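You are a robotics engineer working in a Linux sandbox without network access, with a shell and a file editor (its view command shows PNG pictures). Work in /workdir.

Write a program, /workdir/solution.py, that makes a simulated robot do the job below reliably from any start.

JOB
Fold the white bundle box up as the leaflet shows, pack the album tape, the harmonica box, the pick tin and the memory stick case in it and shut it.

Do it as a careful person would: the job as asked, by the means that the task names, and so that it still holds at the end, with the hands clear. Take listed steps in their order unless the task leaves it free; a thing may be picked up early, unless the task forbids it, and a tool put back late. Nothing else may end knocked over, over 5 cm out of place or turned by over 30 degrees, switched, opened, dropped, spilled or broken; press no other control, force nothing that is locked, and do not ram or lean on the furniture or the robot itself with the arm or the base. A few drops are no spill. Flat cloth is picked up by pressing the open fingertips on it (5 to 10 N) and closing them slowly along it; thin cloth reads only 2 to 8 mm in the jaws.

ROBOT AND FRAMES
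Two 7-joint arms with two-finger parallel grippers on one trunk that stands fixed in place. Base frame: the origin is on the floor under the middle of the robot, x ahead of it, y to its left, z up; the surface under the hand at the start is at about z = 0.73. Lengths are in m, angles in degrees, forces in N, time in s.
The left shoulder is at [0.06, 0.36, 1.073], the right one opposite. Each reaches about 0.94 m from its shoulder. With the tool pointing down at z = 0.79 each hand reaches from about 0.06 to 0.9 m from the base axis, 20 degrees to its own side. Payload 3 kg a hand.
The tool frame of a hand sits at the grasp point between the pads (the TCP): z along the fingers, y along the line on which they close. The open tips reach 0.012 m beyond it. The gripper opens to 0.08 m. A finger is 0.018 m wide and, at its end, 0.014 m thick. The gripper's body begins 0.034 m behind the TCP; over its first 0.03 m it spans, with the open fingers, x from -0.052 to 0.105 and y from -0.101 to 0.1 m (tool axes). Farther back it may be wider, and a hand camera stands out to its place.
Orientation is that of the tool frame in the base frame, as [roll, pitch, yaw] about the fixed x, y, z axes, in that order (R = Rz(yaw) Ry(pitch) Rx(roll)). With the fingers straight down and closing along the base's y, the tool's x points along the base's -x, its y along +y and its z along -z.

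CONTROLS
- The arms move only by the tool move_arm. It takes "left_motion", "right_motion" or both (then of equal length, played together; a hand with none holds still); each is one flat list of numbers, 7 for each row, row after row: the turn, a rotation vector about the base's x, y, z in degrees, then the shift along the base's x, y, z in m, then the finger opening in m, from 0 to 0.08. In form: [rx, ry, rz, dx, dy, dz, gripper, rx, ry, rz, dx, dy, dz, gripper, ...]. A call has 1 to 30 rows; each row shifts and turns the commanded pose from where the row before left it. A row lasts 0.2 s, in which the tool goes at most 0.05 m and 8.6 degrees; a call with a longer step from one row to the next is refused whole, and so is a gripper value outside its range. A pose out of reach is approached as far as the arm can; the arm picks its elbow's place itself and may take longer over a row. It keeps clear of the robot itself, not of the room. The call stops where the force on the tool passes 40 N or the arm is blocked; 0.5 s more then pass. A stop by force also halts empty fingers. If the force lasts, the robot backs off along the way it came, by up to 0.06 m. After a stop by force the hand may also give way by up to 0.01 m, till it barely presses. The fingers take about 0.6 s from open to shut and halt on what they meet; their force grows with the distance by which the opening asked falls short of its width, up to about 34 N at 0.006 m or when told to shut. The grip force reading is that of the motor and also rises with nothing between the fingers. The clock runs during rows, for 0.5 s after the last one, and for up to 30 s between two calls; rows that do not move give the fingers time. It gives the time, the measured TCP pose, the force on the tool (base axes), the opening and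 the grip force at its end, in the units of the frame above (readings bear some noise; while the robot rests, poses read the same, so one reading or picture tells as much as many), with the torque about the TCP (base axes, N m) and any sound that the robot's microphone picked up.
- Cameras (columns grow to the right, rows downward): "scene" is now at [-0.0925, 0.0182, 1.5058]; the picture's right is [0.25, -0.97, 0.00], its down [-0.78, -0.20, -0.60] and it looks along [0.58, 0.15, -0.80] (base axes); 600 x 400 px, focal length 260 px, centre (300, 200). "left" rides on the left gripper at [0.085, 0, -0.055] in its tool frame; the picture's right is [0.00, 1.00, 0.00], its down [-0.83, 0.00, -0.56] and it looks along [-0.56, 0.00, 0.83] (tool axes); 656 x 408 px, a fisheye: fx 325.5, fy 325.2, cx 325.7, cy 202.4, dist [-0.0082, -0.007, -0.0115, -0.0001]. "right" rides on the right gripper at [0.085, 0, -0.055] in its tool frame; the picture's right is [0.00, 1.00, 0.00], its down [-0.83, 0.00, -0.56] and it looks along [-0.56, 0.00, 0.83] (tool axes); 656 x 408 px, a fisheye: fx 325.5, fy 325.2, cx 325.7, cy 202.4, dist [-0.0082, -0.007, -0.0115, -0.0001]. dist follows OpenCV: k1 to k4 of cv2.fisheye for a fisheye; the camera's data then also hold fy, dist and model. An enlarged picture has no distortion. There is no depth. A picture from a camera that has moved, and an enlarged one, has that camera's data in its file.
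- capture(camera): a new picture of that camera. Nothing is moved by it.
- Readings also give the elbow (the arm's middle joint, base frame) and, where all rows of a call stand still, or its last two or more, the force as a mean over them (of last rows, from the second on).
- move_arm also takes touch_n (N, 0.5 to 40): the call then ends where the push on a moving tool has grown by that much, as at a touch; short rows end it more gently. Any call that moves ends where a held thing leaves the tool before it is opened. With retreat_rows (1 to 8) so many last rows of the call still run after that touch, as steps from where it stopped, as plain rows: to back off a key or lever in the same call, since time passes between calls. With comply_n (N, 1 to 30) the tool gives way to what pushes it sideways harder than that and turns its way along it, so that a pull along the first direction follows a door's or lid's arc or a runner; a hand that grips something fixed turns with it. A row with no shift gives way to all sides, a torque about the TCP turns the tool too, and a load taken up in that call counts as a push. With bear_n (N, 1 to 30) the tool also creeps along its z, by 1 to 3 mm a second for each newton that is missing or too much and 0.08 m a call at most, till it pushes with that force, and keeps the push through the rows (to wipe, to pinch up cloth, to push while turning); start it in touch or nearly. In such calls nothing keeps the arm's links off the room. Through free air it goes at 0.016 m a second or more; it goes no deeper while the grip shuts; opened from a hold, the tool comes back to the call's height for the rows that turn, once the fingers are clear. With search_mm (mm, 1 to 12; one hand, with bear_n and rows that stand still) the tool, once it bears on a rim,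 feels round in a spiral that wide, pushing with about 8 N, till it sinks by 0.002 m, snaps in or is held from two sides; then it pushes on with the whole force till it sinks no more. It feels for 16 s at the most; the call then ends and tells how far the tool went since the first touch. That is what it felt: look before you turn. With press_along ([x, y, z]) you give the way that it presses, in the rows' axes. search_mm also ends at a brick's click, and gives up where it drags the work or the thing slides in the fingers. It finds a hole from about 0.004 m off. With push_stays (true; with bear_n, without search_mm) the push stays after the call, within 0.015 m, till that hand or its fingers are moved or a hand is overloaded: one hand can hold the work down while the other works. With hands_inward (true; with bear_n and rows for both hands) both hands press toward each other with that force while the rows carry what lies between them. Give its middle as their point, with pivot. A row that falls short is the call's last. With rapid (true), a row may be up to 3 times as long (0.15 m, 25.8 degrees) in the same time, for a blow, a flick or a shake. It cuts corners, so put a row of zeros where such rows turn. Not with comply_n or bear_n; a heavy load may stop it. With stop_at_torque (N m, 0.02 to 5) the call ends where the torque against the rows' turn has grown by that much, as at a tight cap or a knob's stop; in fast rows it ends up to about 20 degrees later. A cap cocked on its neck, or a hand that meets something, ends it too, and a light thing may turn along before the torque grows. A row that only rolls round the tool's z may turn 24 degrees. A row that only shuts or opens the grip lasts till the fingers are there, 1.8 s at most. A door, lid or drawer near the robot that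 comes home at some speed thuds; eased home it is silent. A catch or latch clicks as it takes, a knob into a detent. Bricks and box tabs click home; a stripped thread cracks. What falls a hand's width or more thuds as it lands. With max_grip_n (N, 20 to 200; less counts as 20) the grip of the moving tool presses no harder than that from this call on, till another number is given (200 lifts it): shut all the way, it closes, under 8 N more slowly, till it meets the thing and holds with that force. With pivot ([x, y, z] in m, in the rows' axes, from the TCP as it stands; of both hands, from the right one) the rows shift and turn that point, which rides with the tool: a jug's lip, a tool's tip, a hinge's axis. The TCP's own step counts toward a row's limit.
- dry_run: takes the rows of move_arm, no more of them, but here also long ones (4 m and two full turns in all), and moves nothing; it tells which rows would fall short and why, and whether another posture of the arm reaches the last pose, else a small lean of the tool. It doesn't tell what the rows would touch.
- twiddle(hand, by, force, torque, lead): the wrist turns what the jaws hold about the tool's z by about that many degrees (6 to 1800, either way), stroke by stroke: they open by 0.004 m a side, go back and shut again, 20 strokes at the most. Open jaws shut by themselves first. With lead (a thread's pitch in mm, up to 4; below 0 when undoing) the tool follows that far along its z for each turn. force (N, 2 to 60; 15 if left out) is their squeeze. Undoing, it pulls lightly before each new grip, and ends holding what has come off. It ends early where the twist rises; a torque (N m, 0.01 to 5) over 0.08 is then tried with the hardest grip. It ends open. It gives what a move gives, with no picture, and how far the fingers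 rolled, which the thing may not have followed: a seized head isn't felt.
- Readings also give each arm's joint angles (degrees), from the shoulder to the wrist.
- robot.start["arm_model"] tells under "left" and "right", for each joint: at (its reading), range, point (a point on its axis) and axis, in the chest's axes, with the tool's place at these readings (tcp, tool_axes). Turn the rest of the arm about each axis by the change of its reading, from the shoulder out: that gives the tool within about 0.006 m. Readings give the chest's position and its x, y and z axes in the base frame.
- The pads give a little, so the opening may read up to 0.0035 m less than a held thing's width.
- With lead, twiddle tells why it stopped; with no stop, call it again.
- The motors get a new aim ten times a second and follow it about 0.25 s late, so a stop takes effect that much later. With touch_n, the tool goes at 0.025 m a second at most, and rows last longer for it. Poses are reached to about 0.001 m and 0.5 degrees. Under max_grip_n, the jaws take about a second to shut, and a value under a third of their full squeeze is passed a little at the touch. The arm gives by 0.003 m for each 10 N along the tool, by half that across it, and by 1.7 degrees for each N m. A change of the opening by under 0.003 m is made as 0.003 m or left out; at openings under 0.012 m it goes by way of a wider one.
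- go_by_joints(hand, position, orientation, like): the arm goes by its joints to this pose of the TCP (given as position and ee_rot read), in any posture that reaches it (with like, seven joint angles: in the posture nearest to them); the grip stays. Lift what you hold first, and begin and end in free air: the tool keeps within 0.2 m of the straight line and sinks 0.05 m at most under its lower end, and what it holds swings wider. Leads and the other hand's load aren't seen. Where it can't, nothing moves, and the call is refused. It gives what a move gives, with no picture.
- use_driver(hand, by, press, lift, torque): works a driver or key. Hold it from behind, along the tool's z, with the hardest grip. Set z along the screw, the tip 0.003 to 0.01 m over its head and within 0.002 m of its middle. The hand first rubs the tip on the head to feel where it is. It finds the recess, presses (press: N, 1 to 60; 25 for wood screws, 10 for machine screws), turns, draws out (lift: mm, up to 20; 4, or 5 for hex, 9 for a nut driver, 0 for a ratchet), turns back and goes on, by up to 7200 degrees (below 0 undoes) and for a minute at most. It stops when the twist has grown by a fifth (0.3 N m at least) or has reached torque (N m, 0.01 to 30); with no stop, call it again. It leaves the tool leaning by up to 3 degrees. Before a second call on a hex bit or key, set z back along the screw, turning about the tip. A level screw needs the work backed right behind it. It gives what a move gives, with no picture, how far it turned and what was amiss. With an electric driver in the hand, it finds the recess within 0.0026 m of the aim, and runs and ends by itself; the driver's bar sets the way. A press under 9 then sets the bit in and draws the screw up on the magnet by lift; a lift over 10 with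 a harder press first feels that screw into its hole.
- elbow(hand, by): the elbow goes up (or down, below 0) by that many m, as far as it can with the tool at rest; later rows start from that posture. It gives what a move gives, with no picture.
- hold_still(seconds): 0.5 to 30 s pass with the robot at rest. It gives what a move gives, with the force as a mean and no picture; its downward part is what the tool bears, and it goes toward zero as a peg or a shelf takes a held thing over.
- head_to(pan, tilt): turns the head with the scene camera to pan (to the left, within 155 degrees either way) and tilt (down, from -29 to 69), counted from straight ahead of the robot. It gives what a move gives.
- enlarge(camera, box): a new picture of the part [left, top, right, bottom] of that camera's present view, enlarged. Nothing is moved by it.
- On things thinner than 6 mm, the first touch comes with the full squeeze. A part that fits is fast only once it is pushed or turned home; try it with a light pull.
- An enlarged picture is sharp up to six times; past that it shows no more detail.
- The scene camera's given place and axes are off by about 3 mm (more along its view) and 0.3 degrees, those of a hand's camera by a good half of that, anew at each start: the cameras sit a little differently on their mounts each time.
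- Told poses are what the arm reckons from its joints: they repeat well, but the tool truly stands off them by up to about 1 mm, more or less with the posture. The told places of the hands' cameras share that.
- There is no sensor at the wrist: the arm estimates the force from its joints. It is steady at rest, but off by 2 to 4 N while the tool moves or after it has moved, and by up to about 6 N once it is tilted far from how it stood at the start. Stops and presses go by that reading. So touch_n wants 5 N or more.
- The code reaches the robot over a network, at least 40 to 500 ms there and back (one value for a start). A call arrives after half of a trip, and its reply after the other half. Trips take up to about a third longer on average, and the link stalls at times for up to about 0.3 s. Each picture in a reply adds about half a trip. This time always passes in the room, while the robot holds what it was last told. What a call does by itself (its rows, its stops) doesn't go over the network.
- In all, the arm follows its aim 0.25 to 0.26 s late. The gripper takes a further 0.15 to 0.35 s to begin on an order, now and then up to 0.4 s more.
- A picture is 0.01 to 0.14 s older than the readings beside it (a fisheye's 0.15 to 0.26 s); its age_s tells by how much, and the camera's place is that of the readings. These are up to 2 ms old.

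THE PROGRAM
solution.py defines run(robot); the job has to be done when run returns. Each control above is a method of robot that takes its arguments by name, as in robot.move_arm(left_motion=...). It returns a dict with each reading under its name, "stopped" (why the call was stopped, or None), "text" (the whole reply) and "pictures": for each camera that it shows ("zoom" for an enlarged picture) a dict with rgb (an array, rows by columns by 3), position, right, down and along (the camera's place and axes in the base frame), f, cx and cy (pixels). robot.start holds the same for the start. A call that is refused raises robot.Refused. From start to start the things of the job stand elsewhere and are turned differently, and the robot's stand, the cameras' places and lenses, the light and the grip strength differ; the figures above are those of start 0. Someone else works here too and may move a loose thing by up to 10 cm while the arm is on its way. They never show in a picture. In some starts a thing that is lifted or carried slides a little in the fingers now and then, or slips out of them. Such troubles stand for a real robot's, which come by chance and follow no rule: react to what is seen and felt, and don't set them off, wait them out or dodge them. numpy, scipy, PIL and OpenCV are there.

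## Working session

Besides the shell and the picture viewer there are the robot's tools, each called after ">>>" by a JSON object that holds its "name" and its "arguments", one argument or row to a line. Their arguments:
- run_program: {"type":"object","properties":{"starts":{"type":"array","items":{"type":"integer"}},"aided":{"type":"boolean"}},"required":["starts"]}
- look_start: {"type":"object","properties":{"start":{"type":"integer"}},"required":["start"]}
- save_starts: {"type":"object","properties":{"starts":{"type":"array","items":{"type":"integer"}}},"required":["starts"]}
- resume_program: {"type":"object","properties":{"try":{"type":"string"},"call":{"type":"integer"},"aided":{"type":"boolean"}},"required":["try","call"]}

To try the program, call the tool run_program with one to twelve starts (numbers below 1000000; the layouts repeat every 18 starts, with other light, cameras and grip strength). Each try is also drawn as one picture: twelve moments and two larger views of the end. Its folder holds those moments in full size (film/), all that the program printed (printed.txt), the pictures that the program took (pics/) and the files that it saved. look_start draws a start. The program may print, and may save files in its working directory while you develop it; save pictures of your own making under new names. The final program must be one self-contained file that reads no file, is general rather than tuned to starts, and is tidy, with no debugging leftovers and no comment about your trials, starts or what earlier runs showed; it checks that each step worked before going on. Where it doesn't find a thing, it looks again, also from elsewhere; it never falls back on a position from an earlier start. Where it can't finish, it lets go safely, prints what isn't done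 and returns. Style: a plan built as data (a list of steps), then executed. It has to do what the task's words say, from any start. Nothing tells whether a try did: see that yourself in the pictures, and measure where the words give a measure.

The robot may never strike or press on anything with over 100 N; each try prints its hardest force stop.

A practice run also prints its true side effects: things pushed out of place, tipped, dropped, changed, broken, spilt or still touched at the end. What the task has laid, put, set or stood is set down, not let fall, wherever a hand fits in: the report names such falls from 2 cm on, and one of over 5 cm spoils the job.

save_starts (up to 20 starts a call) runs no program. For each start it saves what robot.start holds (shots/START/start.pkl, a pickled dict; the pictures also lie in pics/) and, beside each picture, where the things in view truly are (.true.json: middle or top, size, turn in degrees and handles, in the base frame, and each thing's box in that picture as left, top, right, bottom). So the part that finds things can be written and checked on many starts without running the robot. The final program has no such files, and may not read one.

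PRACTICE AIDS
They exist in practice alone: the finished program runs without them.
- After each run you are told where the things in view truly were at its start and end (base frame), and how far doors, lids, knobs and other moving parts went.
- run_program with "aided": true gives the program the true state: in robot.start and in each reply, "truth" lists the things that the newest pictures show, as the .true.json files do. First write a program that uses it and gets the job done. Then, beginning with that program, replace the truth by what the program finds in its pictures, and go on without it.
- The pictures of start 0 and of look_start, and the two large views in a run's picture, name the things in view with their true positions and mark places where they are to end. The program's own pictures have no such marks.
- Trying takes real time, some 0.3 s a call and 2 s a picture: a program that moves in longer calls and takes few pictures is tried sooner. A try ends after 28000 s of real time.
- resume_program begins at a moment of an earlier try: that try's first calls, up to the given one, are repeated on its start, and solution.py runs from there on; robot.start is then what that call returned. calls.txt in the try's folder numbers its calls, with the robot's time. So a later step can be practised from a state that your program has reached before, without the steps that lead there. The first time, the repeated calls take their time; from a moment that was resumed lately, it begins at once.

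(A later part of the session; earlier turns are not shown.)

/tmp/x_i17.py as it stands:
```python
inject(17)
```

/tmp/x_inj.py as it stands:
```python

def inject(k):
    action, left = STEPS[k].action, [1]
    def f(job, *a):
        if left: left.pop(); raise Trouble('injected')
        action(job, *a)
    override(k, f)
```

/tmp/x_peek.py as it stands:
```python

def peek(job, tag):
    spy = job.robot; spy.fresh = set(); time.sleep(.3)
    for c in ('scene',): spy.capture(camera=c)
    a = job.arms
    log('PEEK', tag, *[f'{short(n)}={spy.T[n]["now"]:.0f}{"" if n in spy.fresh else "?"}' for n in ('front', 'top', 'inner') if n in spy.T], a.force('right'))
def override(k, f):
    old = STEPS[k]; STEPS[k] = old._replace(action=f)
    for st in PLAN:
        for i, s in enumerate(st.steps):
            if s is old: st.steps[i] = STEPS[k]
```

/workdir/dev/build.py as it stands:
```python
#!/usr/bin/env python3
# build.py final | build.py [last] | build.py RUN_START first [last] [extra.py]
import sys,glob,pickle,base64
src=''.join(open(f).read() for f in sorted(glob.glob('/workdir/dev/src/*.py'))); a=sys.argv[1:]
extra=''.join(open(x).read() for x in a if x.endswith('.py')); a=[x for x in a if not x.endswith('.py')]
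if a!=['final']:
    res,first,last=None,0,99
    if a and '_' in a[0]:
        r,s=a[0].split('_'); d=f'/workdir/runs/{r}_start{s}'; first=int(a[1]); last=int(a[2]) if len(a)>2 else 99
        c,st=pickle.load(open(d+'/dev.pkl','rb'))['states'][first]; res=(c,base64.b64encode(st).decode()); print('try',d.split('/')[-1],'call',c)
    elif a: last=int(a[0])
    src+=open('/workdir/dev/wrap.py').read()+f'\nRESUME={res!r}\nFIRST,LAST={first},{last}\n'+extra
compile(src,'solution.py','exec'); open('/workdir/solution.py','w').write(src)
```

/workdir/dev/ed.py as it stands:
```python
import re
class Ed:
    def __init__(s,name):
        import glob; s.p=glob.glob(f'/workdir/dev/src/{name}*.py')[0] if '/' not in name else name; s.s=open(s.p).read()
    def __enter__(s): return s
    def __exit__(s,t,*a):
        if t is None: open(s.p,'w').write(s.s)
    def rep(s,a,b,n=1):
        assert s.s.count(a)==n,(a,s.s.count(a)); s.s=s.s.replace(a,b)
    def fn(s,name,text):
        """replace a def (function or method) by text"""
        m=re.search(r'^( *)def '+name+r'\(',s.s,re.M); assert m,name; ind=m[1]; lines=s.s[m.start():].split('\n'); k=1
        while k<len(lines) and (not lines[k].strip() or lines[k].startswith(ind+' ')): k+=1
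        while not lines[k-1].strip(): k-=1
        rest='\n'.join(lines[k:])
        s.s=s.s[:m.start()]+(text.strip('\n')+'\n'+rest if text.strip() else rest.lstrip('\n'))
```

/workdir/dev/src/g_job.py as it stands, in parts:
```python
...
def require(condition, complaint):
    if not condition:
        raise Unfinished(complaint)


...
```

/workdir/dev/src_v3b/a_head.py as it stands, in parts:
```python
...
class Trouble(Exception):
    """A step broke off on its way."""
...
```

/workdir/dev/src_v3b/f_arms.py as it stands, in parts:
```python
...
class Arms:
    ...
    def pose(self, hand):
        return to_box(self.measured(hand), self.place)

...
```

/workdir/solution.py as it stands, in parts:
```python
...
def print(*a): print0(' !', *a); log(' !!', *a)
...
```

```bash
cd /workdir/runs/147_start228; grep -n "" log.txt | sed -n 46,110p | cut -c1-200 | grep -v "go_b"
```

```text
46:== 14 fold the far front ear (call 171)
47:== 15 raise the front wall (call 171)
48:== 16 fold the front wall over (call 171)
49:   172 move t330.1 l p[-0.3 82.5 16.8] f[-1.8  0.6 22.2] g29.4/0 r p[  -1.7 -115.3  132.7] f[ 0.5 -1.   0.5] g79.8/0 
50:PEEK 172 front=40 top=51 inner=41 [ 0.5 -1.   0.5]
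51:   174 move t331.9 l p[-0.3 82.4 16.8] f[-2.1  0.9 22.2] g29.4/0 r p[  -1.4 -116.    55.6] f[ 0.9 -0.2  1.1] g79.8/0 
52:PEEK 174 front=40 top=51 inner=41 [ 0.9 -0.2  1.1]
53:   176 move t333.7 l p[-0.3 82.4 16.8] f[-1.1  0.6 20.9] g29.4/0 r p[ -1.  -87.4  56.8] f[-0.7 -1.6  0.7] g79.8/0 
54:PEEK 176 front=46 top=51 inner=41 [-0.7 -1.6  0.7]
55:   178 move t335.6 l p[-0.3 82.4 16.8] f[-1.2  1.1 21.2] g29.4/0 r p[ -1.3 -59.7  71.2] f[-0.8 -2.5  1.3] g80.0/1 
56:PEEK 178 front=86 top=50 inner=40 [-0.8 -2.5  1.3]
57:   180 move t338.1 l p[-0.2 82.7 16.8] f[-2.1  1.9 22. ] g29.4/0 r p[ -1.4 -78.9  66.3] f[ 0.5 -1.4  1. ] g42.6/1 
58:PEEK 180 front=84 top=50 inner=40 [ 0.5 -1.4  1. ]
59:   182 move t340.7 l p[-0.1 82.7 16.8] f[-1.9  1.7 21.8] g29.4/0 r p[ -1.5 -70.9  56.9] f[ 1.2 -1.7  2.1] g38.6/0 
60:PEEK 182 front=88 top=63 inner=47 [ 1.2 -1.7  2.1]
61:   184 move t342.8 l p[-0.1 82.7 16.8] f[-1.9  1.6 21.8] g29.4/0 r p[ -1.8 -70.7  47.4] f[ 2.2 -1.7  3.5] g38.6/0 
62:PEEK 184 front=86 top=73 inner=54 [ 2.2 -1.7  3.5]
63:   186 move t344.9 l p[-0.1 82.7 16.8] f[-1.8  1.4 21.9] g29.4/0 r p[ -1.4 -72.1  37. ] f[ 2.6 -0.7  2.9] g33.8/1 
64:PEEK 186 front=87 top=81 inner=63 [ 2.6 -0.7  2.9]
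65:   188 move t347.0 l p[-0.1 82.6 16.8] f[-1.7  1.2 21.6] g29.4/0 r p[ -1.9 -76.3  25.2] f[-0.9  1.9  1.7] g26.9/1 
66:PEEK 188 front=89 top=90 inner=72 [-0.9  1.9  1.7]
67:== 17 lock its tabs (call 189)
68:   190 move t348.7 l p[-0.  82.6 16.8] f[-2.2  1.2 22. ] g29.4/0 r p[ -1.4 -76.4  25.3] f[-1.3 -3.5  1.9] g20.2/17 
69:   191 move t350.5 l p[ 0.2 83.1 16.7] f[-2.2  1.9 22.3] g29.6/0 r p[ -1.4 -80.8  26.4] f[ 2.5 -3.6  1.7] g12.5/10 
70:   192 move t352.1 l p[ 0.5 81.1 16.7] f[-1.2 -1.8 21.5] g29.8/0 r p[ -2.8 -83.3  26.3] f[ 2.8  6.9 -3.6] g11.7/38 
71:   193 move t353.9 l p[ 0.1 80.4 16.7] f[ 0.1 -4.8 21.3] g29.8/0 r p[ -3.3 -84.9  26.1] f[ 2.7  8.2 -2.1] g14.2/43 
72:   194 move t357.0 l p[ 0.2 80.4 16.7] f[ 0.2 -3.9 20.5] g29.8/0 r p[ -3.1 -84.5  26. ] f[-1.4  0.4  2.2] g11.8/40 
73:   195 move t358.6 l p[ 0.4 80.4 16.6] f[ 0.8 -3.9 20. ] g29.8/0 r p[ -2.4 -84.3  25.9] f[-1.9  0.6  1.1] g9.9/30 heard: click, click
74:   196 move t360.2 l p[ 0.6 80.5 16.6] f[ 1.2 -3.6 20. ] g29.8/0 r p[ -1.5 -83.8  27.2] f[-2.1  2.1 -0.1] g9.1/43 
75:   197 move t362.9 l p[ 0.6 80.6 16.6] f[ 2.1 -3.  19.1] g29.8/0 r p[ -0.9 -81.9  19.6] f[-6.5 -4.5 21.6] g22.1/0 
76:   198 hold t366.4 l p[ 0.6 80.6 16.6] f[ 2.3 -2.9 18.9] g29.8/0 r p[ -0.7 -81.7  19.5] f[-6. -4. 21.] g22.1/0 
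77:   199 move t368.7 l p[ 0.7 80.7 16.6] f[ 1.  -3.3 20.3] g29.8/0 r p[ -1.6 -83.7 103.6] f[ 2.1  1.5 -1.4] g30.1/0 
78:   200 move t370.3 l p[ -0.8  81.9 136.7] f[ 0.1 -0.7  1.7] g29.9/0 r p[ -1.4 -83.4 102.9] f[ 2.   1.4 -0.9] g30.1/0 
79:   201 move t373.3 l p[ 59.9 163.  163.9] f[-1.5 -0.7  3.3] g29.9/0 r p[-107.4  -25.9  131.3] f[ 0.8 -0.5  1.3] g30.1/0 
80:   LOOK n250-3 d0.2 0s 204 err 0.9 -0.7 yaw 3.4/3 front=88~1/89
```

```bash
cd /workdir/dev; export OMP_NUM_THREADS=1; python3 - <<'EOF'
from ed import Ed
with Ed('g_') as e:
    e.rep('''        require(arms.pose("right").opening < 32, "the inner wall is not down")
''', '''        if arms.pose("right").opening > 32:
            raise Trouble("the inner wall is not down")
''')
EOF
ls -d ../runs/13[5-9]_* ../runs/12[6-9]_* ../runs/13[0-2]_* | tr '\n' ' '; echo; ls ../runs/13[5-9]_*/dev.pkl | tr '\n' ' '
python3 build.py 138_246 15 17 /tmp/x_peek.py /tmp/x_inj.py /tmp/x_i17.py
```

```text
../runs/126_start216 ../runs/126_start223 ../runs/126_start226 ../runs/127_start223 ../runs/128_start223 ../runs/129_start223 ../runs/130_start223 ../runs/131_start223 ../runs/132_start216 ../runs/135_start223 ../runs/136_start223 ../runs/137_start226 ../runs/138_start228 ../runs/138_start239 ../runs/138_start246 ../runs/139_start228 
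../runs/135_start223/dev.pkl ../runs/136_start223/dev.pkl ../runs/137_start226/dev.pkl ../runs/138_start228/dev.pkl ../runs/138_start239/dev.pkl ../runs/138_start246/dev.pkl ../runs/139_start228/dev.pkl try 138_start246 call 183
```

>>> {"name": "resume_program", "arguments": {
  "try": "138_start246",
  "call": 183,
  "aided": true
}}

```text
start 246: the program ran to its end; ended at 538 s after 67 calls; force stops 2, the hardest at 40 N; side effects: none; picture: runs/148_start246/film.png
truly, at the start (base frame, m): white bundle box middle [0.576, 0.251, 0.731], turned 30.0 degrees; album tape middle [0.553, -0.226, 0.773], turned -174.0 degrees; white bundle box inside top [0.575, 0.253, 0.733], turned 30.0 degrees; harmonica box middle [0.543, -0.136, 0.751], turned -174.0 degrees; pick tin middle [0.585, -0.047, 0.748], turned -174.0 degrees; memory stick case middle [0.49, -0.056, 0.747], turned -174.0 degrees; white bundle box back wall middle [0.52, 0.348, 0.731], turned to -0.0 degrees (shut 90.0, open 0.0); bundle goods board middle [0.543, -0.131, 0.742], turned -174.0 degrees; white bundle box left back ear middle [0.406, 0.282, 0.731], turned to 0.0 degrees (shut 90.0, open 0.0); white bundle box left side middle [0.461, 0.185, 0.731], turned to 0.0 degrees (shut 90.0, open 0.0); white bundle box lid middle [0.467, 0.441, 0.731], turned to -0.0 degrees (shut 90.0, open 0.0); white bundle box left lid wing middle [0.359, 0.383, 0.731], turned to 0.0 degrees (shut 90.0, open 0.0); white bundle box right back ear middle [0.635, 0.414, 0.731], turned to 0.0 degrees (shut 90.0, open 0.0); white bundle box right side middle [0.69, 0.317, 0.731], turned to 0.0 degrees (shut 90.0, open 0.0); white bundle box front wall middle [0.632, 0.154, 0.731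], turned to -0.0 degrees (shut 90.0, open 0.0); white bundle box right lid wing middle [0.57, 0.505, 0.731], turned to 0.0 degrees (shut 90.0, open 0.0)
truly, at the end (base frame, m): white bundle box middle [0.504, 0.272, 0.731], turned 0.0 degrees; album tape middle [0.553, -0.226, 0.773], turned -174.0 degrees; white bundle box inside top [0.504, 0.273, 0.733], turned 0.0 degrees; harmonica box middle [0.543, -0.136, 0.751], turned -174.0 degrees; pick tin middle [0.585, -0.047, 0.748], turned -174.0 degrees; memory stick case middle [0.49, -0.056, 0.747], turned -174.0 degrees; white bundle box left side middle [0.398, 0.272, 0.757], turned to 89.8 degrees (shut 90.0, open 0.0); white bundle box left front ear middle [0.427, 0.188, 0.757], turned to 89.6 degrees (shut 90.0, open 0.0); white bundle box wall top middle [0.504, 0.188, 0.783], turned to 90.3 degrees (shut 90.0, open 0.0); white bundle box left back ear middle [0.426, 0.357, 0.757], turned to 85.9 degrees (shut 90.0, open 0.0); white bundle box right back ear middle [0.582, 0.356, 0.757], turned to 87.1 degrees (shut 90.0, open 0.0); white bundle box inner wall middle [0.504, 0.192, 0.757], turned to 88.9 degrees (shut 90.0, open 0.0); white bundle box front wall middle [0.504, 0.185, 0.757], turned to 89.4 degrees (shut 90.0, open 0.0); white bundle box back wall middle [0.504, 0.384, 0.732], turned to 0.0 degrees (shut 90.0, open 0.0); white bundle box lid middle [0.505, 0.491, 0.732], turned to -0.0 degrees (shut 90.0, open 0.0); white bundle box right lid wing middle [0.626, 0.494, 0.732], turned to 0.2 degrees (shut 90.0, open 0.0)
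truly, parts that move: white bundle box back wall turns from 90 (shut) to 0 (open) degrees: -0 at the start, -0.1 to 1.3 on the way, 0 at the end; white bundle box left back ear turns from 90 (shut) to 0 (open) degrees: 0 at the start, -12.7 to 159.7 on the way, 85.9 at the end; white bundle box left side turns from 90 (shut) to 0 (open) degrees: 0 at the start, -1.2 to 142 on the way, 89.8 at the end; white bundle box lid turns from 90 (shut) to 0 (open) degrees: -0 at the start, -0.4 to 0.1 on the way, -0 at the end; white bundle box left lid wing turns from 90 (shut) to 0 (open) degrees: 0 at the start, 0 to 0.1 on the way, 0.1 at the end; white bundle box right back ear turns from 90 (shut) to 0 (open) degrees: 0 at the start, -5.1 to 162.6 on the way, 87.1 at the end; white bundle box right side turns from 90 (shut) to 0 (open) degrees: 0 at the start, 0 to 137.9 on the way, 90.2 at the end; white bundle box front wall turns from 90 (shut) to 0 (open) degrees: -0 at the start, -0.1 to 91.1 on the way, 89.4 at the end
17 TROUBLE at call 196
 ! fold the ears in and lock the front wall over them: injected
END ns=90 fs=90 nfe=90 ffe=90 nbe=86 fbe=87 front=89 top=90 inner=89 back=0 lid=-0 fw=0 flap=0
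```

```bash
cd /workdir/runs/148_start246; grep -n "stopped\|LOOK\|==\|click" log.txt | cut -c1-220
```

```text
1:== 15 raise the front wall (call 183)
8:   LOOK n107-1 d0.6 2s 191 err 0.5 0.9 yaw 4.0/4 (nbe 83/88) front=33~1/33 inner=16~3/11
9:== 16 fold the front wall over (call 191)
13:   195 move t398.0 l p[-2.5 80.6 17.3] f[-1.1  2.3  1.8] g30.0/0 r p[ -0.  -76.3  25.7] f[-0.8 -0.2  1.8] g27.6/2 stopped in row 16 (right hand): the held thing left the tool; the commanded pose is now the measured on
15:== 17 lock its tabs (call 196)
24:   LOOK n351-1 d0.5 40s 205 err -0.1 -0.2 yaw 3.9/4 ns=83~1/83 fs=81~1/81 nfe=93~10/89 ffe=106~2/89 nbe=83~7/? fbe=87~1/? front=56~0/51 (top 0/50) inner=84~1/36
25:== 9 hold the floor down (call 205)
37:   LOOK n166-0 d0.5 0s 218 err 0.7 -0.3 yaw 0.2/0 (ffe 106/89) (front 56/50) (top 0/50) (inner 84/36)
40:== 10 fold the near back ear (call 220)
41:== 11 fold the far back ear (call 220)
42:== 12 hold the sides upright (call 220)
49:   LOOK n40-0 d1.7 3s 228 err -1.9 -5.3 yaw -0.4/0 ns=90~15/89 fs=89~2/91 (front 56/46) (top 0/50) (inner 84/36)
50:== 13 fold the near front ear (call 228)
51:== 14 fold the far front ear (call 228)
52:== 15 raise the front wall (call 228)
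53:== 16 fold the front wall over (call 228)
57:== 17 lock its tabs (call 231)
64:   238 move t518.5 l p[ 1.3 82.1 17.3] f[-0.6 -1.9 20.6] g29.8/0 r p[  0.3 -83.6  26.7] f[0.3 1.2 1.5] g9.1/27 heard: click, click
71:   LOOK n175-0 d0.4 1s 247 err -0.5 -0.1 yaw -0.2/0 front=93~1/89
```

```bash
cd /workdir/dev; export OMP_NUM_THREADS=1; python3 build.py final; cp ../solution.py final_v4.py; rm -rf src_v4; cp -r src src_v4; python3 - <<'EOF'
import ast,re,collections
s=open('/workdir/solution.py').read()
print(len(s.splitlines()),'lines; long:',[i+1 for i,l in enumerate(s.splitlines()) if len(l)>120],'triple blanks:',len(re.findall(r'\n\n\n\n',s)))
t=ast.parse(s)
defs=[n.name for n in ast.walk(t) if isinstance(n,(ast.FunctionDef,ast.ClassDef))]
defs+=[x.id for n in t.body if isinstance(n,ast.Assign) for tt in n.targets for x in ast.walk(tt) if isinstance(x,ast.Name)]
print('unused:',[d for d in defs if len(re.findall(r'\b'+d+r'\b',s))<2])
print([l for l in s.splitlines() if re.search(r'open\(|truth|pickle|start\s*\d|debug|trial',l)])
EOF
diff final_v3.py final_v4.py
```

```text
1577 lines; long: [1148] triple blanks: 0
unused: []
[]
1104c1104,1108
<         """Lays the left gripper's body on the back ears, which holds both sides upright and the box down."""
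---
>         """Lays the left gripper's body on the back ears, which holds both sides upright and the box down.
> 
>         That the sides stand is felt by how low the body rests, and then looked at. From here the box's place
>         is told by the front wall, and so only while that lies flat.
>         """
1116c1120,1122
<         self.look(["right", "scene"], {"far side": 90, "near side": 90})
---
>         if arms.pose("left").point[2] < palm(-1, 53, 0).point[2] and arms.force("left")[2] > 10:
>             self.box.update({"far side": 90, "near side": 90})
>         (self.check if self.shows({"front": 10}) else self.look)(["right", "scene"], {"far side": 90, "near side": 90})
1119a1126
>         """Kinks the front wall's free edge off the table, and then carries it up on an arc about the wall's foot."""
1126,1128c1133,1135
<             (-190, 3, 80, 12), (-186, 8, 80, 20), (-181, 18, 80, 25), (-172, 32, 80, 28), (-155, 48, 80, 28),
<             (-130, 62, 70, 20), (-108, 68, 45, 10))], step=4, spin=4, hold=2)
<         arms.move(right=[trailing(-150, 75, 45, 10), trailing(-170, 100, 30, 10), leading(-180, 100, 0, 10, FINGER)])
---
>             (-190, 3, 80, 12), (-186, 8, 80, 20), (-181, 18, 80, 25), (-173, 35, 80, 28), (-159, 56, 80, 28),
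>             (-138, 75, 70, 20), (-115, 86, 55, 12), (-98, 89, 45, 6))], step=4, spin=4, hold=2)
>         arms.move(right=[trailing(-150, 75, 45, 10), trailing(-170, 100, 30, 10), leading(-186, 100, 0, 10, FINGER)])
1132c1139,1142
<         """Pushes the front wall upright and its inner half down, till the tabs meet the floor."""
---
>         """Pushes the front wall upright and its inner half down, till the tabs meet the floor.
> 
>         A wall that has been folded over already is limp at its top, and is pushed upright from lower down.
>         """
1135,1142c1145,1158
<         arms.move(right=leading(-180, 55, 0, 15, FINGER))
<         arms.move(right=[leading(*spot, FINGER) for spot in (
<             (-150, 60, 0, 18), (-122, 68, 0, 20), (-95, 75, 20, 20))], step=8)
<         arms.move(right=[leading(*spot, FINGER) for spot in ((-78, 76, 30, 20), (-66, 73, 30, 20), (-55.5, 66, 30, 20))]
<                   + [leading(*spot) for spot in (
<                       (-56, 55, 38, 15), (-46, 49, 46, 10), (-36, 42, 56, 5), (-39.7, 26.7, 52, 0), (-47.8, 17, 44, -2),
<                       (-56, 10.5, 36, -4), (-64, 10, 27, -5))], step=4, spin=5, hold=2)
<         require(arms.pose("right").opening < 32, "the inner wall is not down")
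---
>         if self.shows({"front": 40, "inner": 55}):
>             arms.move(right=[trailing(-150, z, 80, 15) for z in (110, 32)])
>             arms.move(right=[trailing(-120, 30, 80, 20), trailing(-88, 40, 80, 28)], step=8)
>             path = [trailing(-88, 43, 42, 34), leading(-49, 45, 39, 8), leading(-51, 34, 37, 3), leading(-55, 22, 34, 0)]
>         else:
>             arms.move(right=leading(-186, 44, 0, 15, FINGER))
>             arms.move(right=[leading(*spot, FINGER) for spot in (
>                 (-150, 57, 0, 18), (-122, 68, 0, 20), (-95, 75, 20, 20))], step=8)
>             path = [leading(v, z, 30, 20, FINGER) for v, z in ((-78, 76), (-66, 73), (-55.5, 66))]
>             path += [leading(*spot) for spot in ((-56, 55, 38, 15), (-46, 49, 46, 10), (-36, 42, 56, 5),
>                                                  (-39.7, 26.7, 52, 0), (-47.8, 17, 44, -2), (-56, 10.5, 36, -4))]
>         arms.move(right=[*path, leading(-64, 10, 27, -5)], step=4, spin=5, hold=2)
>         if arms.pose("right").opening > 32:
>             raise Trouble("the inner wall is not down")
1152a1169,1170
>             if arms.pose("right").opening < 5:
>                 raise Trouble("the front wall is not between the fingers")
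1159,1162c1177,1181
<         for by, z in ((10, 12), (-1.5, 10), (-1, -3)):
<             squeeze(0, by, z)
<         arms.wait(4)
<         arms.move(right=[leading(-76, 12, 14, 0), leading(-68, 12, 30, 0), leading(-68, 90, 30, 0)], step=15)
---
>         self.box.update(front=90, top=90, inner=90)
>         squeeze(0)
>         arms.move(right=[at((0, -84, z), hand_rot(180, 0, 4), 22) for z in (11, -5)], step=2, spin=2.5)
>         arms.wait(3)
>         arms.move(right=[upright((0, -83), z, 30) for z in (25, 102)], step=15)
1165d1183
<         self.box.update(top=88, inner=92)
1471c1489,1490
< # its goal is already met. A stage is begun anew when one of its steps breaks off.
---
> # its goal is already met. A stage is begun anew when one of its steps breaks off; the creases of
> # its goals and its loose ones are then measured again.
1473c1492
< Stage = namedtuple("Stage", "what goal steps")
---
> Stage = namedtuple("Stage", "what goal steps loose", defaults=[()])
1495c1514
<         Step("raise the front wall", Job.raise_front, (), {"front": 18}),
---
>         Step("raise the front wall", Job.raise_front, (), {"front": 22}),
1497c1516
<         Step("lock its tabs", Job.lock_tabs)]),
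---
>         Step("lock its tabs", Job.lock_tabs)], loose=("far side", "near side", "inner")),
1535c1554
<     creases = {name for part in (stage, *stage.steps) for name in part.goal}
---
>     creases = {name for part in (stage, *stage.steps) for name in part.goal}.union(stage.loose)
```

>>> {"name": "run_program", "arguments": {
  "starts": [252,253,254,255,256,257,258,259,260,261,262,263]
}}

```text
start 252: the program ran to its end; ended at 789 s after 399 calls; force stops 0; side effects: none; picture: runs/149_start252/film.png
truly, at the start (base frame, m): white bundle box middle [0.558, 0.235, 0.731], turned 19.0 degrees; album tape middle [0.609, -0.096, 0.773], turned -91.0 degrees; white bundle box inside top [0.558, 0.237, 0.733], turned 19.0 degrees; harmonica box middle [0.519, -0.093, 0.751], turned -91.0 degrees; pick tin middle [0.435, -0.041, 0.748], turned -91.0 degrees; memory stick case middle [0.433, -0.136, 0.747], turned -91.0 degrees; bundle goods board middle [0.514, -0.093, 0.742], turned -91.0 degrees; white bundle box left side middle [0.433, 0.192, 0.731], turned to 0.0 degrees (shut 90.0, open 0.0); white bundle box left back ear middle [0.397, 0.298, 0.731], turned to 0.0 degrees (shut 90.0, open 0.0); white bundle box back wall middle [0.522, 0.341, 0.731], turned to -0.0 degrees (shut 90.0, open 0.0); white bundle box left front ear middle [0.47, 0.086, 0.731], turned to -0.0 degrees (shut 90.0, open 0.0); white bundle box front wall middle [0.595, 0.129, 0.731], turned to -0.0 degrees (shut 90.0, open 0.0); white bundle box wall top middle [0.604, 0.101, 0.731], turned to -0.0 degrees (shut 90.0, open 0.0); white bundle box left lid wing middle [0.371, 0.406, 0.731], turned to 0.0 degrees (shut 90.0, open 0.0); white bundle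 box lid middle [0.487, 0.442, 0.731], turned to 0.0 degrees (shut 90.0, open 0.0); white bundle box right side middle [0.683, 0.278, 0.731], turned to 0.0 degrees (shut 90.0, open 0.0)
truly, at the end (base frame, m): white bundle box middle [0.515, 0.147, 0.731], turned 5.0 degrees; white bundle box wall top middle [0.523, 0.064, 0.782], turned to 91.6 degrees (shut 90.0, open 0.0); white bundle box lid middle [0.514, 0.154, 0.781], turned to 93.7 degrees (shut 90.0, open 0.0); white bundle box back wall middle [0.507, 0.234, 0.757], turned to 87.6 degrees (shut 90.0, open 0.0); white bundle box front wall middle [0.523, 0.061, 0.757], turned to 89.4 degrees (shut 90.0, open 0.0); bundle goods board middle [0.508, -0.092, 0.742], turned -92.0 degrees; white bundle box inner wall middle [0.522, 0.068, 0.757], turned to 87.6 degrees (shut 90.0, open 0.0); white bundle box lid flap middle [0.522, 0.072, 0.757], turned to 86.0 degrees (shut 90.0, open 0.0); white bundle box left front ear middle [0.446, 0.057, 0.757], turned to 89.6 degrees (shut 90.0, open 0.0); white bundle box left lid wing middle [0.414, 0.142, 0.761], turned to 94.0 degrees (shut 90.0, open 0.0); white bundle box right side middle [0.621, 0.157, 0.757], turned to 89.5 degrees (shut 90.0, open 0.0); white bundle box left side middle [0.409, 0.137, 0.757], turned to 90.2 degrees (shut 90.0, open 0.0); box leaflet middle [0.872, 0.237, 0.863], turned -86.0 degrees
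truly, parts that move: white bundle box left side turns from 90 (shut) to 0 (open) degrees: 0 at the start, -1.1 to 141.7 on the way, 90.2 at the end; white bundle box left back ear turns from 90 (shut) to 0 (open) degrees: 0 at the start, -12.1 to 159.7 on the way, 89.5 at the end; white bundle box back wall turns from 90 (shut) to 0 (open) degrees: -0 at the start, -0.1 to 90.5 on the way, 87.6 at the end; white bundle box left front ear turns from 90 (shut) to 0 (open) degrees: -0 at the start, -11.9 to 172 on the way, 89.6 at the end; white bundle box front wall turns from 90 (shut) to 0 (open) degrees: -0 at the start, -0.1 to 91 on the way, 89.4 at the end; white bundle box wall top turns from 90 (shut) to 0 (open) degrees: -0 at the start, -0 to 97.5 on the way, 91.6 at the end; white bundle box left lid wing turns from 90 (shut) to 0 (open) degrees: 0 at the start, -1.1 to 161 on the way, 94 at the end; white bundle box lid turns from 90 (shut) to 0 (open) degrees: 0 at the start, -0.7 to 93.7 on the way, 93.7 at the end
start the near side's crease: the card has sprung back
pack the harmonica box: the harmonica box is not between the fingers
The box is folded, packed and shut.

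start 253: the program ran to its end; ended at 597 s after 351 calls; force stops 0; side effects: none; picture: runs/149_start253/film.png
truly, at the start (base frame, m): white bundle box middle [0.453, 0.217, 0.731], turned 16.0 degrees; album tape middle [0.547, -0.146, 0.773], turned -92.0 degrees; white bundle box inside top [0.453, 0.219, 0.733], turned 16.0 degrees; harmonica box middle [0.457, -0.143, 0.751], turned -92.0 degrees; pick tin middle [0.374, -0.091, 0.748], turned -92.0 degrees; memory stick case middle [0.371, -0.186, 0.747], turned -92.0 degrees; box leaflet middle [0.773, 0.246, 0.863], turned -92.0 degrees; white bundle box right side middle [0.58, 0.254, 0.731], turned to 0.0 degrees (shut 90.0, open 0.0); white bundle box right back ear middle [0.549, 0.361, 0.731], turned to 0.0 degrees (shut 90.0, open 0.0); white bundle box right front ear middle [0.612, 0.146, 0.731], turned to -0.0 degrees (shut 90.0, open 0.0); white bundle box back wall middle [0.422, 0.325, 0.731], turned to -0.0 degrees (shut 90.0, open 0.0); white bundle box right lid wing middle [0.508, 0.465, 0.731], turned to 0.0 degrees (shut 90.0, open 0.0); bundle goods board middle [0.452, -0.143, 0.742], turned -92.0 degrees; white bundle box front wall middle [0.485, 0.109, 0.731], turned to -0.0 degrees (shut 90.0, open 0.0); white bundle box lid middle [0.392, 0.428, 0.731], turned to 0.0 degrees (shut 90.0, open 0.0); white bundle box wall top middle [0.493, 0.082, 0.731], turned to -0.0 degrees (shut 90.0, open 0.0)
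truly, at the end (base frame, m): white bundle box middle [0.508, 0.074, 0.731], turned 4.0 degrees; white bundle box inside top [0.508, 0.076, 0.733], turned 4.0 degrees; white bundle box wall top middle [0.514, -0.009, 0.782], turned to 92.0 degrees (shut 90.0, open 0.0); white bundle box front wall middle [0.514, -0.012, 0.757], turned to 89.4 degrees (shut 90.0, open 0.0); white bundle box inner wall middle [0.514, -0.005, 0.757], turned to 87.2 degrees (shut 90.0, open 0.0); white bundle box lid flap middle [0.513, -0.001, 0.757], turned to 85.9 degrees (shut 90.0, open 0.0); white bundle box left front ear middle [0.437, -0.015, 0.757], turned to 89.6 degrees (shut 90.0, open 0.0); white bundle box lid middle [0.507, 0.081, 0.78], turned to 93.9 degrees (shut 90.0, open 0.0); bundle goods board middle [0.452, -0.143, 0.742], turned -92.0 degrees; white bundle box left lid wing middle [0.406, 0.071, 0.76], turned to 91.7 degrees (shut 90.0, open 0.0); white bundle box left side middle [0.401, 0.066, 0.757], turned to 89.9 degrees (shut 90.0, open 0.0); white bundle box right side middle [0.614, 0.082, 0.757], turned to 89.6 degrees (shut 90.0, open 0.0); box leaflet middle [0.773, 0.246, 0.863], turned -92.0 degrees; white bundle box left back ear middle [0.424, 0.152, 0.757], turned to 89.5 degrees (shut 90.0, open 0.0); white bundle box back wall middle [0.501, 0.162, 0.757], turned to 87.6 degrees (shut 90.0, open 0.0)
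truly, parts that move: white bundle box right side turns from 90 (shut) to 0 (open) degrees: 0 at the start, 0 to 137 on the way, 89.6 at the end; white bundle box right back ear turns from 90 (shut) to 0 (open) degrees: 0 at the start, -3.6 to 164.5 on the way, 89.5 at the end; white bundle box right front ear turns from 90 (shut) to 0 (open) degrees: -0 at the start, -3.5 to 172 on the way, 89.6 at the end; white bundle box back wall turns from 90 (shut) to 0 (open) degrees: -0 at the start, -0.1 to 90.5 on the way, 87.6 at the end; white bundle box right lid wing turns from 90 (shut) to 0 (open) degrees: 0 at the start, 0 to 166.7 on the way, 97.6 at the end; white bundle box front wall turns from 90 (shut) to 0 (open) degrees: -0 at the start, -0.1 to 91.1 on the way, 89.4 at the end; white bundle box lid turns from 90 (shut) to 0 (open) degrees: 0 at the start, -0.7 to 93.9 on the way, 93.9 at the end; white bundle box wall top turns from 90 (shut) to 0 (open) degrees: -0 at the start, -0 to 97.2 on the way, 92 at the end
The box is folded, packed and shut.

start 254: the program ran to its end; ended at 651 s after 348 calls; force stops 1, the hardest at 40 N; side effects: none; picture: runs/149_start254/film.png
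truly, at the start (base frame, m): white bundle box middle [0.523, 0.122, 0.731], turned -2.0 degrees; album tape middle [0.591, -0.292, 0.773], turned -99.0 degrees; white bundle box inside top [0.523, 0.123, 0.733], turned -2.0 degrees; harmonica box middle [0.502, -0.277, 0.751], turned -99.0 degrees; pick tin middle [0.426, -0.214, 0.748], turned -99.0 degrees; memory stick case middle [0.411, -0.308, 0.747], turned -99.0 degrees; white bundle box front wall middle [0.519, 0.009, 0.731], turned to -0.0 degrees (shut 90.0, open 0.0); white bundle box left side middle [0.391, 0.127, 0.731], turned to 0.0 degrees (shut 90.0, open 0.0); white bundle box wall top middle [0.518, -0.019, 0.731], turned to -0.0 degrees (shut 90.0, open 0.0); white bundle box left front ear middle [0.387, 0.014, 0.731], turned to -0.0 degrees (shut 90.0, open 0.0); white bundle box inner wall middle [0.517, -0.048, 0.731], turned to -0.0 degrees (shut 90.0, open 0.0); bundle goods board middle [0.497, -0.276, 0.742], turned -99.0 degrees; white bundle box back wall middle [0.528, 0.234, 0.731], turned to -0.0 degrees (shut 90.0, open 0.0); white bundle box right side middle [0.655, 0.117, 0.731], turned to 0.0 degrees (shut 90.0, open 0.0); white bundle box left back ear middle [0.396, 0.238, 0.731], turned to 0.0 degrees (shut 90.0, open 0.0); white bundle box right front ear middle [0.651, 0.004, 0.731], turned to -0.0 degrees (shut 90.0, open 0.0)
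truly, at the end (base frame, m): white bundle box middle [0.509, -0.034, 0.731], turned 5.0 degrees; white bundle box wall top middle [0.517, -0.117, 0.782], turned to 92.1 degrees (shut 90.0, open 0.0); white bundle box lid middle [0.508, -0.027, 0.78], turned to 94.0 degrees (shut 90.0, open 0.0); white bundle box back wall middle [0.501, 0.054, 0.757], turned to 87.7 degrees (shut 90.0, open 0.0); white bundle box front wall middle [0.517, -0.12, 0.757], turned to 89.4 degrees (shut 90.0, open 0.0); white bundle box inner wall middle [0.517, -0.113, 0.757], turned to 87.1 degrees (shut 90.0, open 0.0); white bundle box lid flap middle [0.516, -0.108, 0.757], turned to 85.8 degrees (shut 90.0, open 0.0); bundle goods board middle [0.497, -0.276, 0.742], turned -99.0 degrees; white bundle box left back ear middle [0.424, 0.042, 0.757], turned to 89.5 degrees (shut 90.0, open 0.0); white bundle box left front ear middle [0.44, -0.124, 0.757], turned to 89.6 degrees (shut 90.0, open 0.0); white bundle box left lid wing middle [0.409, -0.039, 0.76], turned to 94.8 degrees (shut 90.0, open 0.0); white bundle box right side middle [0.615, -0.023, 0.757], turned to 89.5 degrees (shut 90.0, open 0.0); white bundle box left side middle [0.403, -0.044, 0.757], turned to 90.0 degrees (shut 90.0, open 0.0); box leaflet middle [0.817, 0.106, 0.863], turned -93.0 degrees
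truly, parts that move: white bundle box front wall turns from 90 (shut) to 0 (open) degrees: -0 at the start, -0.1 to 91 on the way, 89.4 at the end; white bundle box left side turns from 90 (shut) to 0 (open) degrees: 0 at the start, -0.1 to 141 on the way, 90 at the end; white bundle box wall top turns from 90 (shut) to 0 (open) degrees: -0 at the start, -0 to 97.8 on the way, 92.1 at the end; white bundle box left front ear turns from 90 (shut) to 0 (open) degrees: -0 at the start, -10.5 to 172 on the way, 89.6 at the end; white bundle box inner wall turns from 90 (shut) to 0 (open) degrees: -0 at the start, -0 to 109.8 on the way, 87.1 at the end; white bundle box back wall turns from 90 (shut) to 0 (open) degrees: -0 at the start, -0.2 to 90.5 on the way, 87.7 at the end; white bundle box right side turns from 90 (shut) to 0 (open) degrees: 0 at the start, 0 to 136.2 on the way, 89.5 at the end; white bundle box left back ear turns from 90 (shut) to 0 (open) degrees: 0 at the start, -10.7 to 157 on the way, 89.5 at the end
The box is folded, packed and shut.

start 255: the program ran to its end; ended at 636 s after 347 calls; force stops 0; side effects: none; picture: runs/149_start255/film.png
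truly, at the start (base frame, m): white bundle box middle [0.45, 0.168, 0.731], turned 13.0 degrees; album tape middle [0.596, -0.163, 0.773], turned -84.0 degrees; white bundle box inside top [0.449, 0.169, 0.733], turned 13.0 degrees; harmonica box middle [0.507, -0.172, 0.751], turned -84.0 degrees; pick tin middle [0.417, -0.131, 0.748], turned -84.0 degrees; memory stick case middle [0.427, -0.226, 0.747], turned -84.0 degrees; white bundle box right side middle [0.579, 0.197, 0.731], turned to 0.0 degrees (shut 90.0, open 0.0); white bundle box right back ear middle [0.554, 0.306, 0.731], turned to 0.0 degrees (shut 90.0, open 0.0); box leaflet middle [0.81, 0.226, 0.863], turned -79.0 degrees; white bundle box back wall middle [0.425, 0.277, 0.731], turned to -0.0 degrees (shut 90.0, open 0.0); white bundle box right front ear middle [0.603, 0.087, 0.731], turned to -0.0 degrees (shut 90.0, open 0.0); white bundle box right lid wing middle [0.52, 0.412, 0.731], turned to 0.0 degrees (shut 90.0, open 0.0); bundle goods board middle [0.502, -0.173, 0.742], turned -84.0 degrees; white bundle box front wall middle [0.474, 0.058, 0.731], turned to -0.0 degrees (shut 90.0, open 0.0); white bundle box lid middle [0.402, 0.382, 0.731], turned to -0.0 degrees (shut 90.0, open 0.0); white bundle box wall top middle [0.481, 0.03, 0.731], turned to -0.0 degrees (shut 90.0, open 0.0)
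truly, at the end (base frame, m): white bundle box wall top middle [0.517, -0.032, 0.782], turned to 91.6 degrees (shut 90.0, open 0.0); white bundle box lid middle [0.512, 0.058, 0.78], turned to 94.3 degrees (shut 90.0, open 0.0); white bundle box back wall middle [0.507, 0.138, 0.757], turned to 87.7 degrees (shut 90.0, open 0.0); bundle goods board middle [0.502, -0.173, 0.742], turned -84.0 degrees; white bundle box front wall middle [0.517, -0.036, 0.757], turned to 89.4 degrees (shut 90.0, open 0.0); white bundle box inner wall middle [0.516, -0.029, 0.757], turned to 87.6 degrees (shut 90.0, open 0.0); white bundle box lid flap middle [0.516, -0.024, 0.756], turned to 85.4 degrees (shut 90.0, open 0.0); white bundle box left back ear middle [0.43, 0.13, 0.757], turned to 89.5 degrees (shut 90.0, open 0.0); white bundle box left front ear middle [0.44, -0.037, 0.757], turned to 89.6 degrees (shut 90.0, open 0.0); white bundle box left lid wing middle [0.412, 0.05, 0.76], turned to 95.8 degrees (shut 90.0, open 0.0); white bundle box right side middle [0.619, 0.057, 0.757], turned to 89.6 degrees (shut 90.0, open 0.0); white bundle box left side middle [0.406, 0.045, 0.757], turned to 90.3 degrees (shut 90.0, open 0.0); box leaflet middle [0.81, 0.226, 0.863], turned -79.0 degrees
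truly, parts that move: white bundle box right side turns from 90 (shut) to 0 (open) degrees: 0 at the start, 0 to 137.4 on the way, 89.6 at the end; white bundle box right back ear turns from 90 (shut) to 0 (open) degrees: 0 at the start, -4.3 to 163.6 on the way, 89.5 at the end; white bundle box back wall turns from 90 (shut) to 0 (open) degrees: -0 at the start, -0.1 to 90.5 on the way, 87.7 at the end; white bundle box right front ear turns from 90 (shut) to 0 (open) degrees: -0 at the start, -4.2 to 171.8 on the way, 89.6 at the end; white bundle box right lid wing turns from 90 (shut) to 0 (open) degrees: 0 at the start, 0 to 165.6 on the way, 97 at the end; white bundle box front wall turns from 90 (shut) to 0 (open) degrees: -0 at the start, -0.1 to 91.1 on the way, 89.4 at the end; white bundle box lid turns from 90 (shut) to 0 (open) degrees: -0 at the start, -0.7 to 94.3 on the way, 94.3 at the end; white bundle box wall top turns from 90 (shut) to 0 (open) degrees: -0 at the start, -0 to 97.7 on the way, 91.6 at the end
The box is folded, packed and shut.

start 256: the program ran to its end; ended at 647 s after 355 calls; force stops 0; side effects: none; picture: runs/149_start256/film.png
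truly, at the start (base frame, m): white bundle box middle [0.462, 0.224, 0.731], turned 17.0 degrees; album tape middle [0.536, -0.065, 0.773], turned -78.0 degrees; white bundle box inside top [0.461, 0.226, 0.733], turned 17.0 degrees; harmonica box middle [0.448, -0.083, 0.751], turned -78.0 degrees; pick tin middle [0.354, -0.051, 0.748], turned -78.0 degrees; memory stick case middle [0.373, -0.144, 0.747], turned -78.0 degrees; white bundle box front wall middle [0.495, 0.117, 0.731], turned to -0.0 degrees (shut 90.0, open 0.0); white bundle box right side middle [0.588, 0.264, 0.731], turned to 0.0 degrees (shut 90.0, open 0.0); white bundle box wall top middle [0.504, 0.089, 0.731], turned to -0.0 degrees (shut 90.0, open 0.0); white bundle box back wall middle [0.428, 0.331, 0.731], turned to -0.0 degrees (shut 90.0, open 0.0); white bundle box right front ear middle [0.621, 0.156, 0.731], turned to -0.0 degrees (shut 90.0, open 0.0); white bundle box inner wall middle [0.513, 0.062, 0.731], turned to -0.0 degrees (shut 90.0, open 0.0); white bundle box left side middle [0.336, 0.184, 0.731], turned to 0.0 degrees (shut 90.0, open 0.0); white bundle box right back ear middle [0.554, 0.37, 0.731], turned to 0.0 degrees (shut 90.0, open 0.0); white bundle box left front ear middle [0.37, 0.077, 0.731], turned to -0.0 degrees (shut 90.0, open 0.0); box leaflet middle [0.741, 0.329, 0.863], turned -90.0 degrees
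truly, at the end (base frame, m): white bundle box middle [0.499, 0.158, 0.731], turned 7.0 degrees; white bundle box inside top [0.499, 0.16, 0.733], turned 7.0 degrees; white bundle box wall top middle [0.508, 0.075, 0.782], turned to 91.3 degrees (shut 90.0, open 0.0); white bundle box front wall middle [0.509, 0.072, 0.757], turned to 89.4 degrees (shut 90.0, open 0.0); white bundle box inner wall middle [0.508, 0.079, 0.757], turned to 87.9 degrees (shut 90.0, open 0.0); white bundle box lid flap middle [0.507, 0.084, 0.755], turned to 85.4 degrees (shut 90.0, open 0.0); white bundle box left front ear middle [0.432, 0.067, 0.757], turned to 89.6 degrees (shut 90.0, open 0.0); white bundle box lid middle [0.498, 0.165, 0.78], turned to 94.4 degrees (shut 90.0, open 0.0); white bundle box left lid wing middle [0.398, 0.151, 0.76], turned to 93.6 degrees (shut 90.0, open 0.0); bundle goods board middle [0.443, -0.084, 0.742], turned -78.0 degrees; white bundle box left side middle [0.393, 0.146, 0.757], turned to 89.8 degrees (shut 90.0, open 0.0); white bundle box right side middle [0.605, 0.171, 0.757], turned to 89.6 degrees (shut 90.0, open 0.0); box leaflet middle [0.741, 0.329, 0.863], turned -90.0 degrees; white bundle box left back ear middle [0.412, 0.232, 0.757], turned to 89.5 degrees (shut 90.0, open 0.0); white bundle box back wall middle [0.489, 0.245, 0.757], turned to 87.7 degrees (shut 90.0, open 0.0)
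truly, parts that move: white bundle box front wall turns from 90 (shut) to 0 (open) degrees: -0 at the start, -0.1 to 91.1 on the way, 89.4 at the end; white bundle box right side turns from 90 (shut) to 0 (open) degrees: 0 at the start, 0 to 137.8 on the way, 89.6 at the end; white bundle box wall top turns from 90 (shut) to 0 (open) degrees: -0 at the start, -0 to 93 on the way, 91.3 at the end; white bundle box back wall turns from 90 (shut) to 0 (open) degrees: -0 at the start, -0.2 to 90.5 on the way, 87.7 at the end; white bundle box right front ear turns from 90 (shut) to 0 (open) degrees: -0 at the start, -4.7 to 172 on the way, 89.6 at the end; white bundle box inner wall turns from 90 (shut) to 0 (open) degrees: -0 at the start, -0 to 107.3 on the way, 87.9 at the end; white bundle box left side turns from 90 (shut) to 0 (open) degrees: 0 at the start, 0 to 141.5 on the way, 89.8 at the end; white bundle box right back ear turns from 90 (shut) to 0 (open) degrees: 0 at the start, -4.8 to 164.6 on the way, 89.5 at the end
The box is folded, packed and shut.

start 257: the program ran to its end; ended at 682 s after 336 calls; force stops 0; side effects: none; picture: runs/149_start257/film.png
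truly, at the start (base frame, m): white bundle box middle [0.489, 0.069, 0.731], turned 6.0 degrees; album tape middle [0.409, -0.286, 0.773], turned 107.0 degrees; white bundle box inside top [0.489, 0.07, 0.733], turned 6.0 degrees; harmonica box middle [0.496, -0.26, 0.751], turned 107.0 degrees; pick tin middle [0.591, -0.283, 0.748], turned 107.0 degrees; memory stick case middle [0.564, -0.192, 0.747], turned 107.0 degrees; white bundle box front wall middle [0.501, -0.043, 0.731], turned to -0.0 degrees (shut 90.0, open 0.0); white bundle box wall top middle [0.505, -0.072, 0.731], turned to -0.0 degrees (shut 90.0, open 0.0); white bundle box left side middle [0.358, 0.054, 0.731], turned to 0.0 degrees (shut 90.0, open 0.0); white bundle box back wall middle [0.477, 0.18, 0.731], turned to -0.0 degrees (shut 90.0, open 0.0); bundle goods board middle [0.5, -0.258, 0.742], turned 107.0 degrees; white bundle box right side middle [0.62, 0.083, 0.731], turned to 0.0 degrees (shut 90.0, open 0.0); white bundle box inner wall middle [0.508, -0.1, 0.731], turned to -0.0 degrees (shut 90.0, open 0.0); white bundle box left front ear middle [0.37, -0.058, 0.731], turned to -0.0 degrees (shut 90.0, open 0.0); white bundle box right front ear middle [0.633, -0.029, 0.731], turned to -0.0 degrees (shut 90.0, open 0.0); white bundle box left back ear middle [0.346, 0.165, 0.731], turned to 0.0 degrees (shut 90.0, open 0.0)
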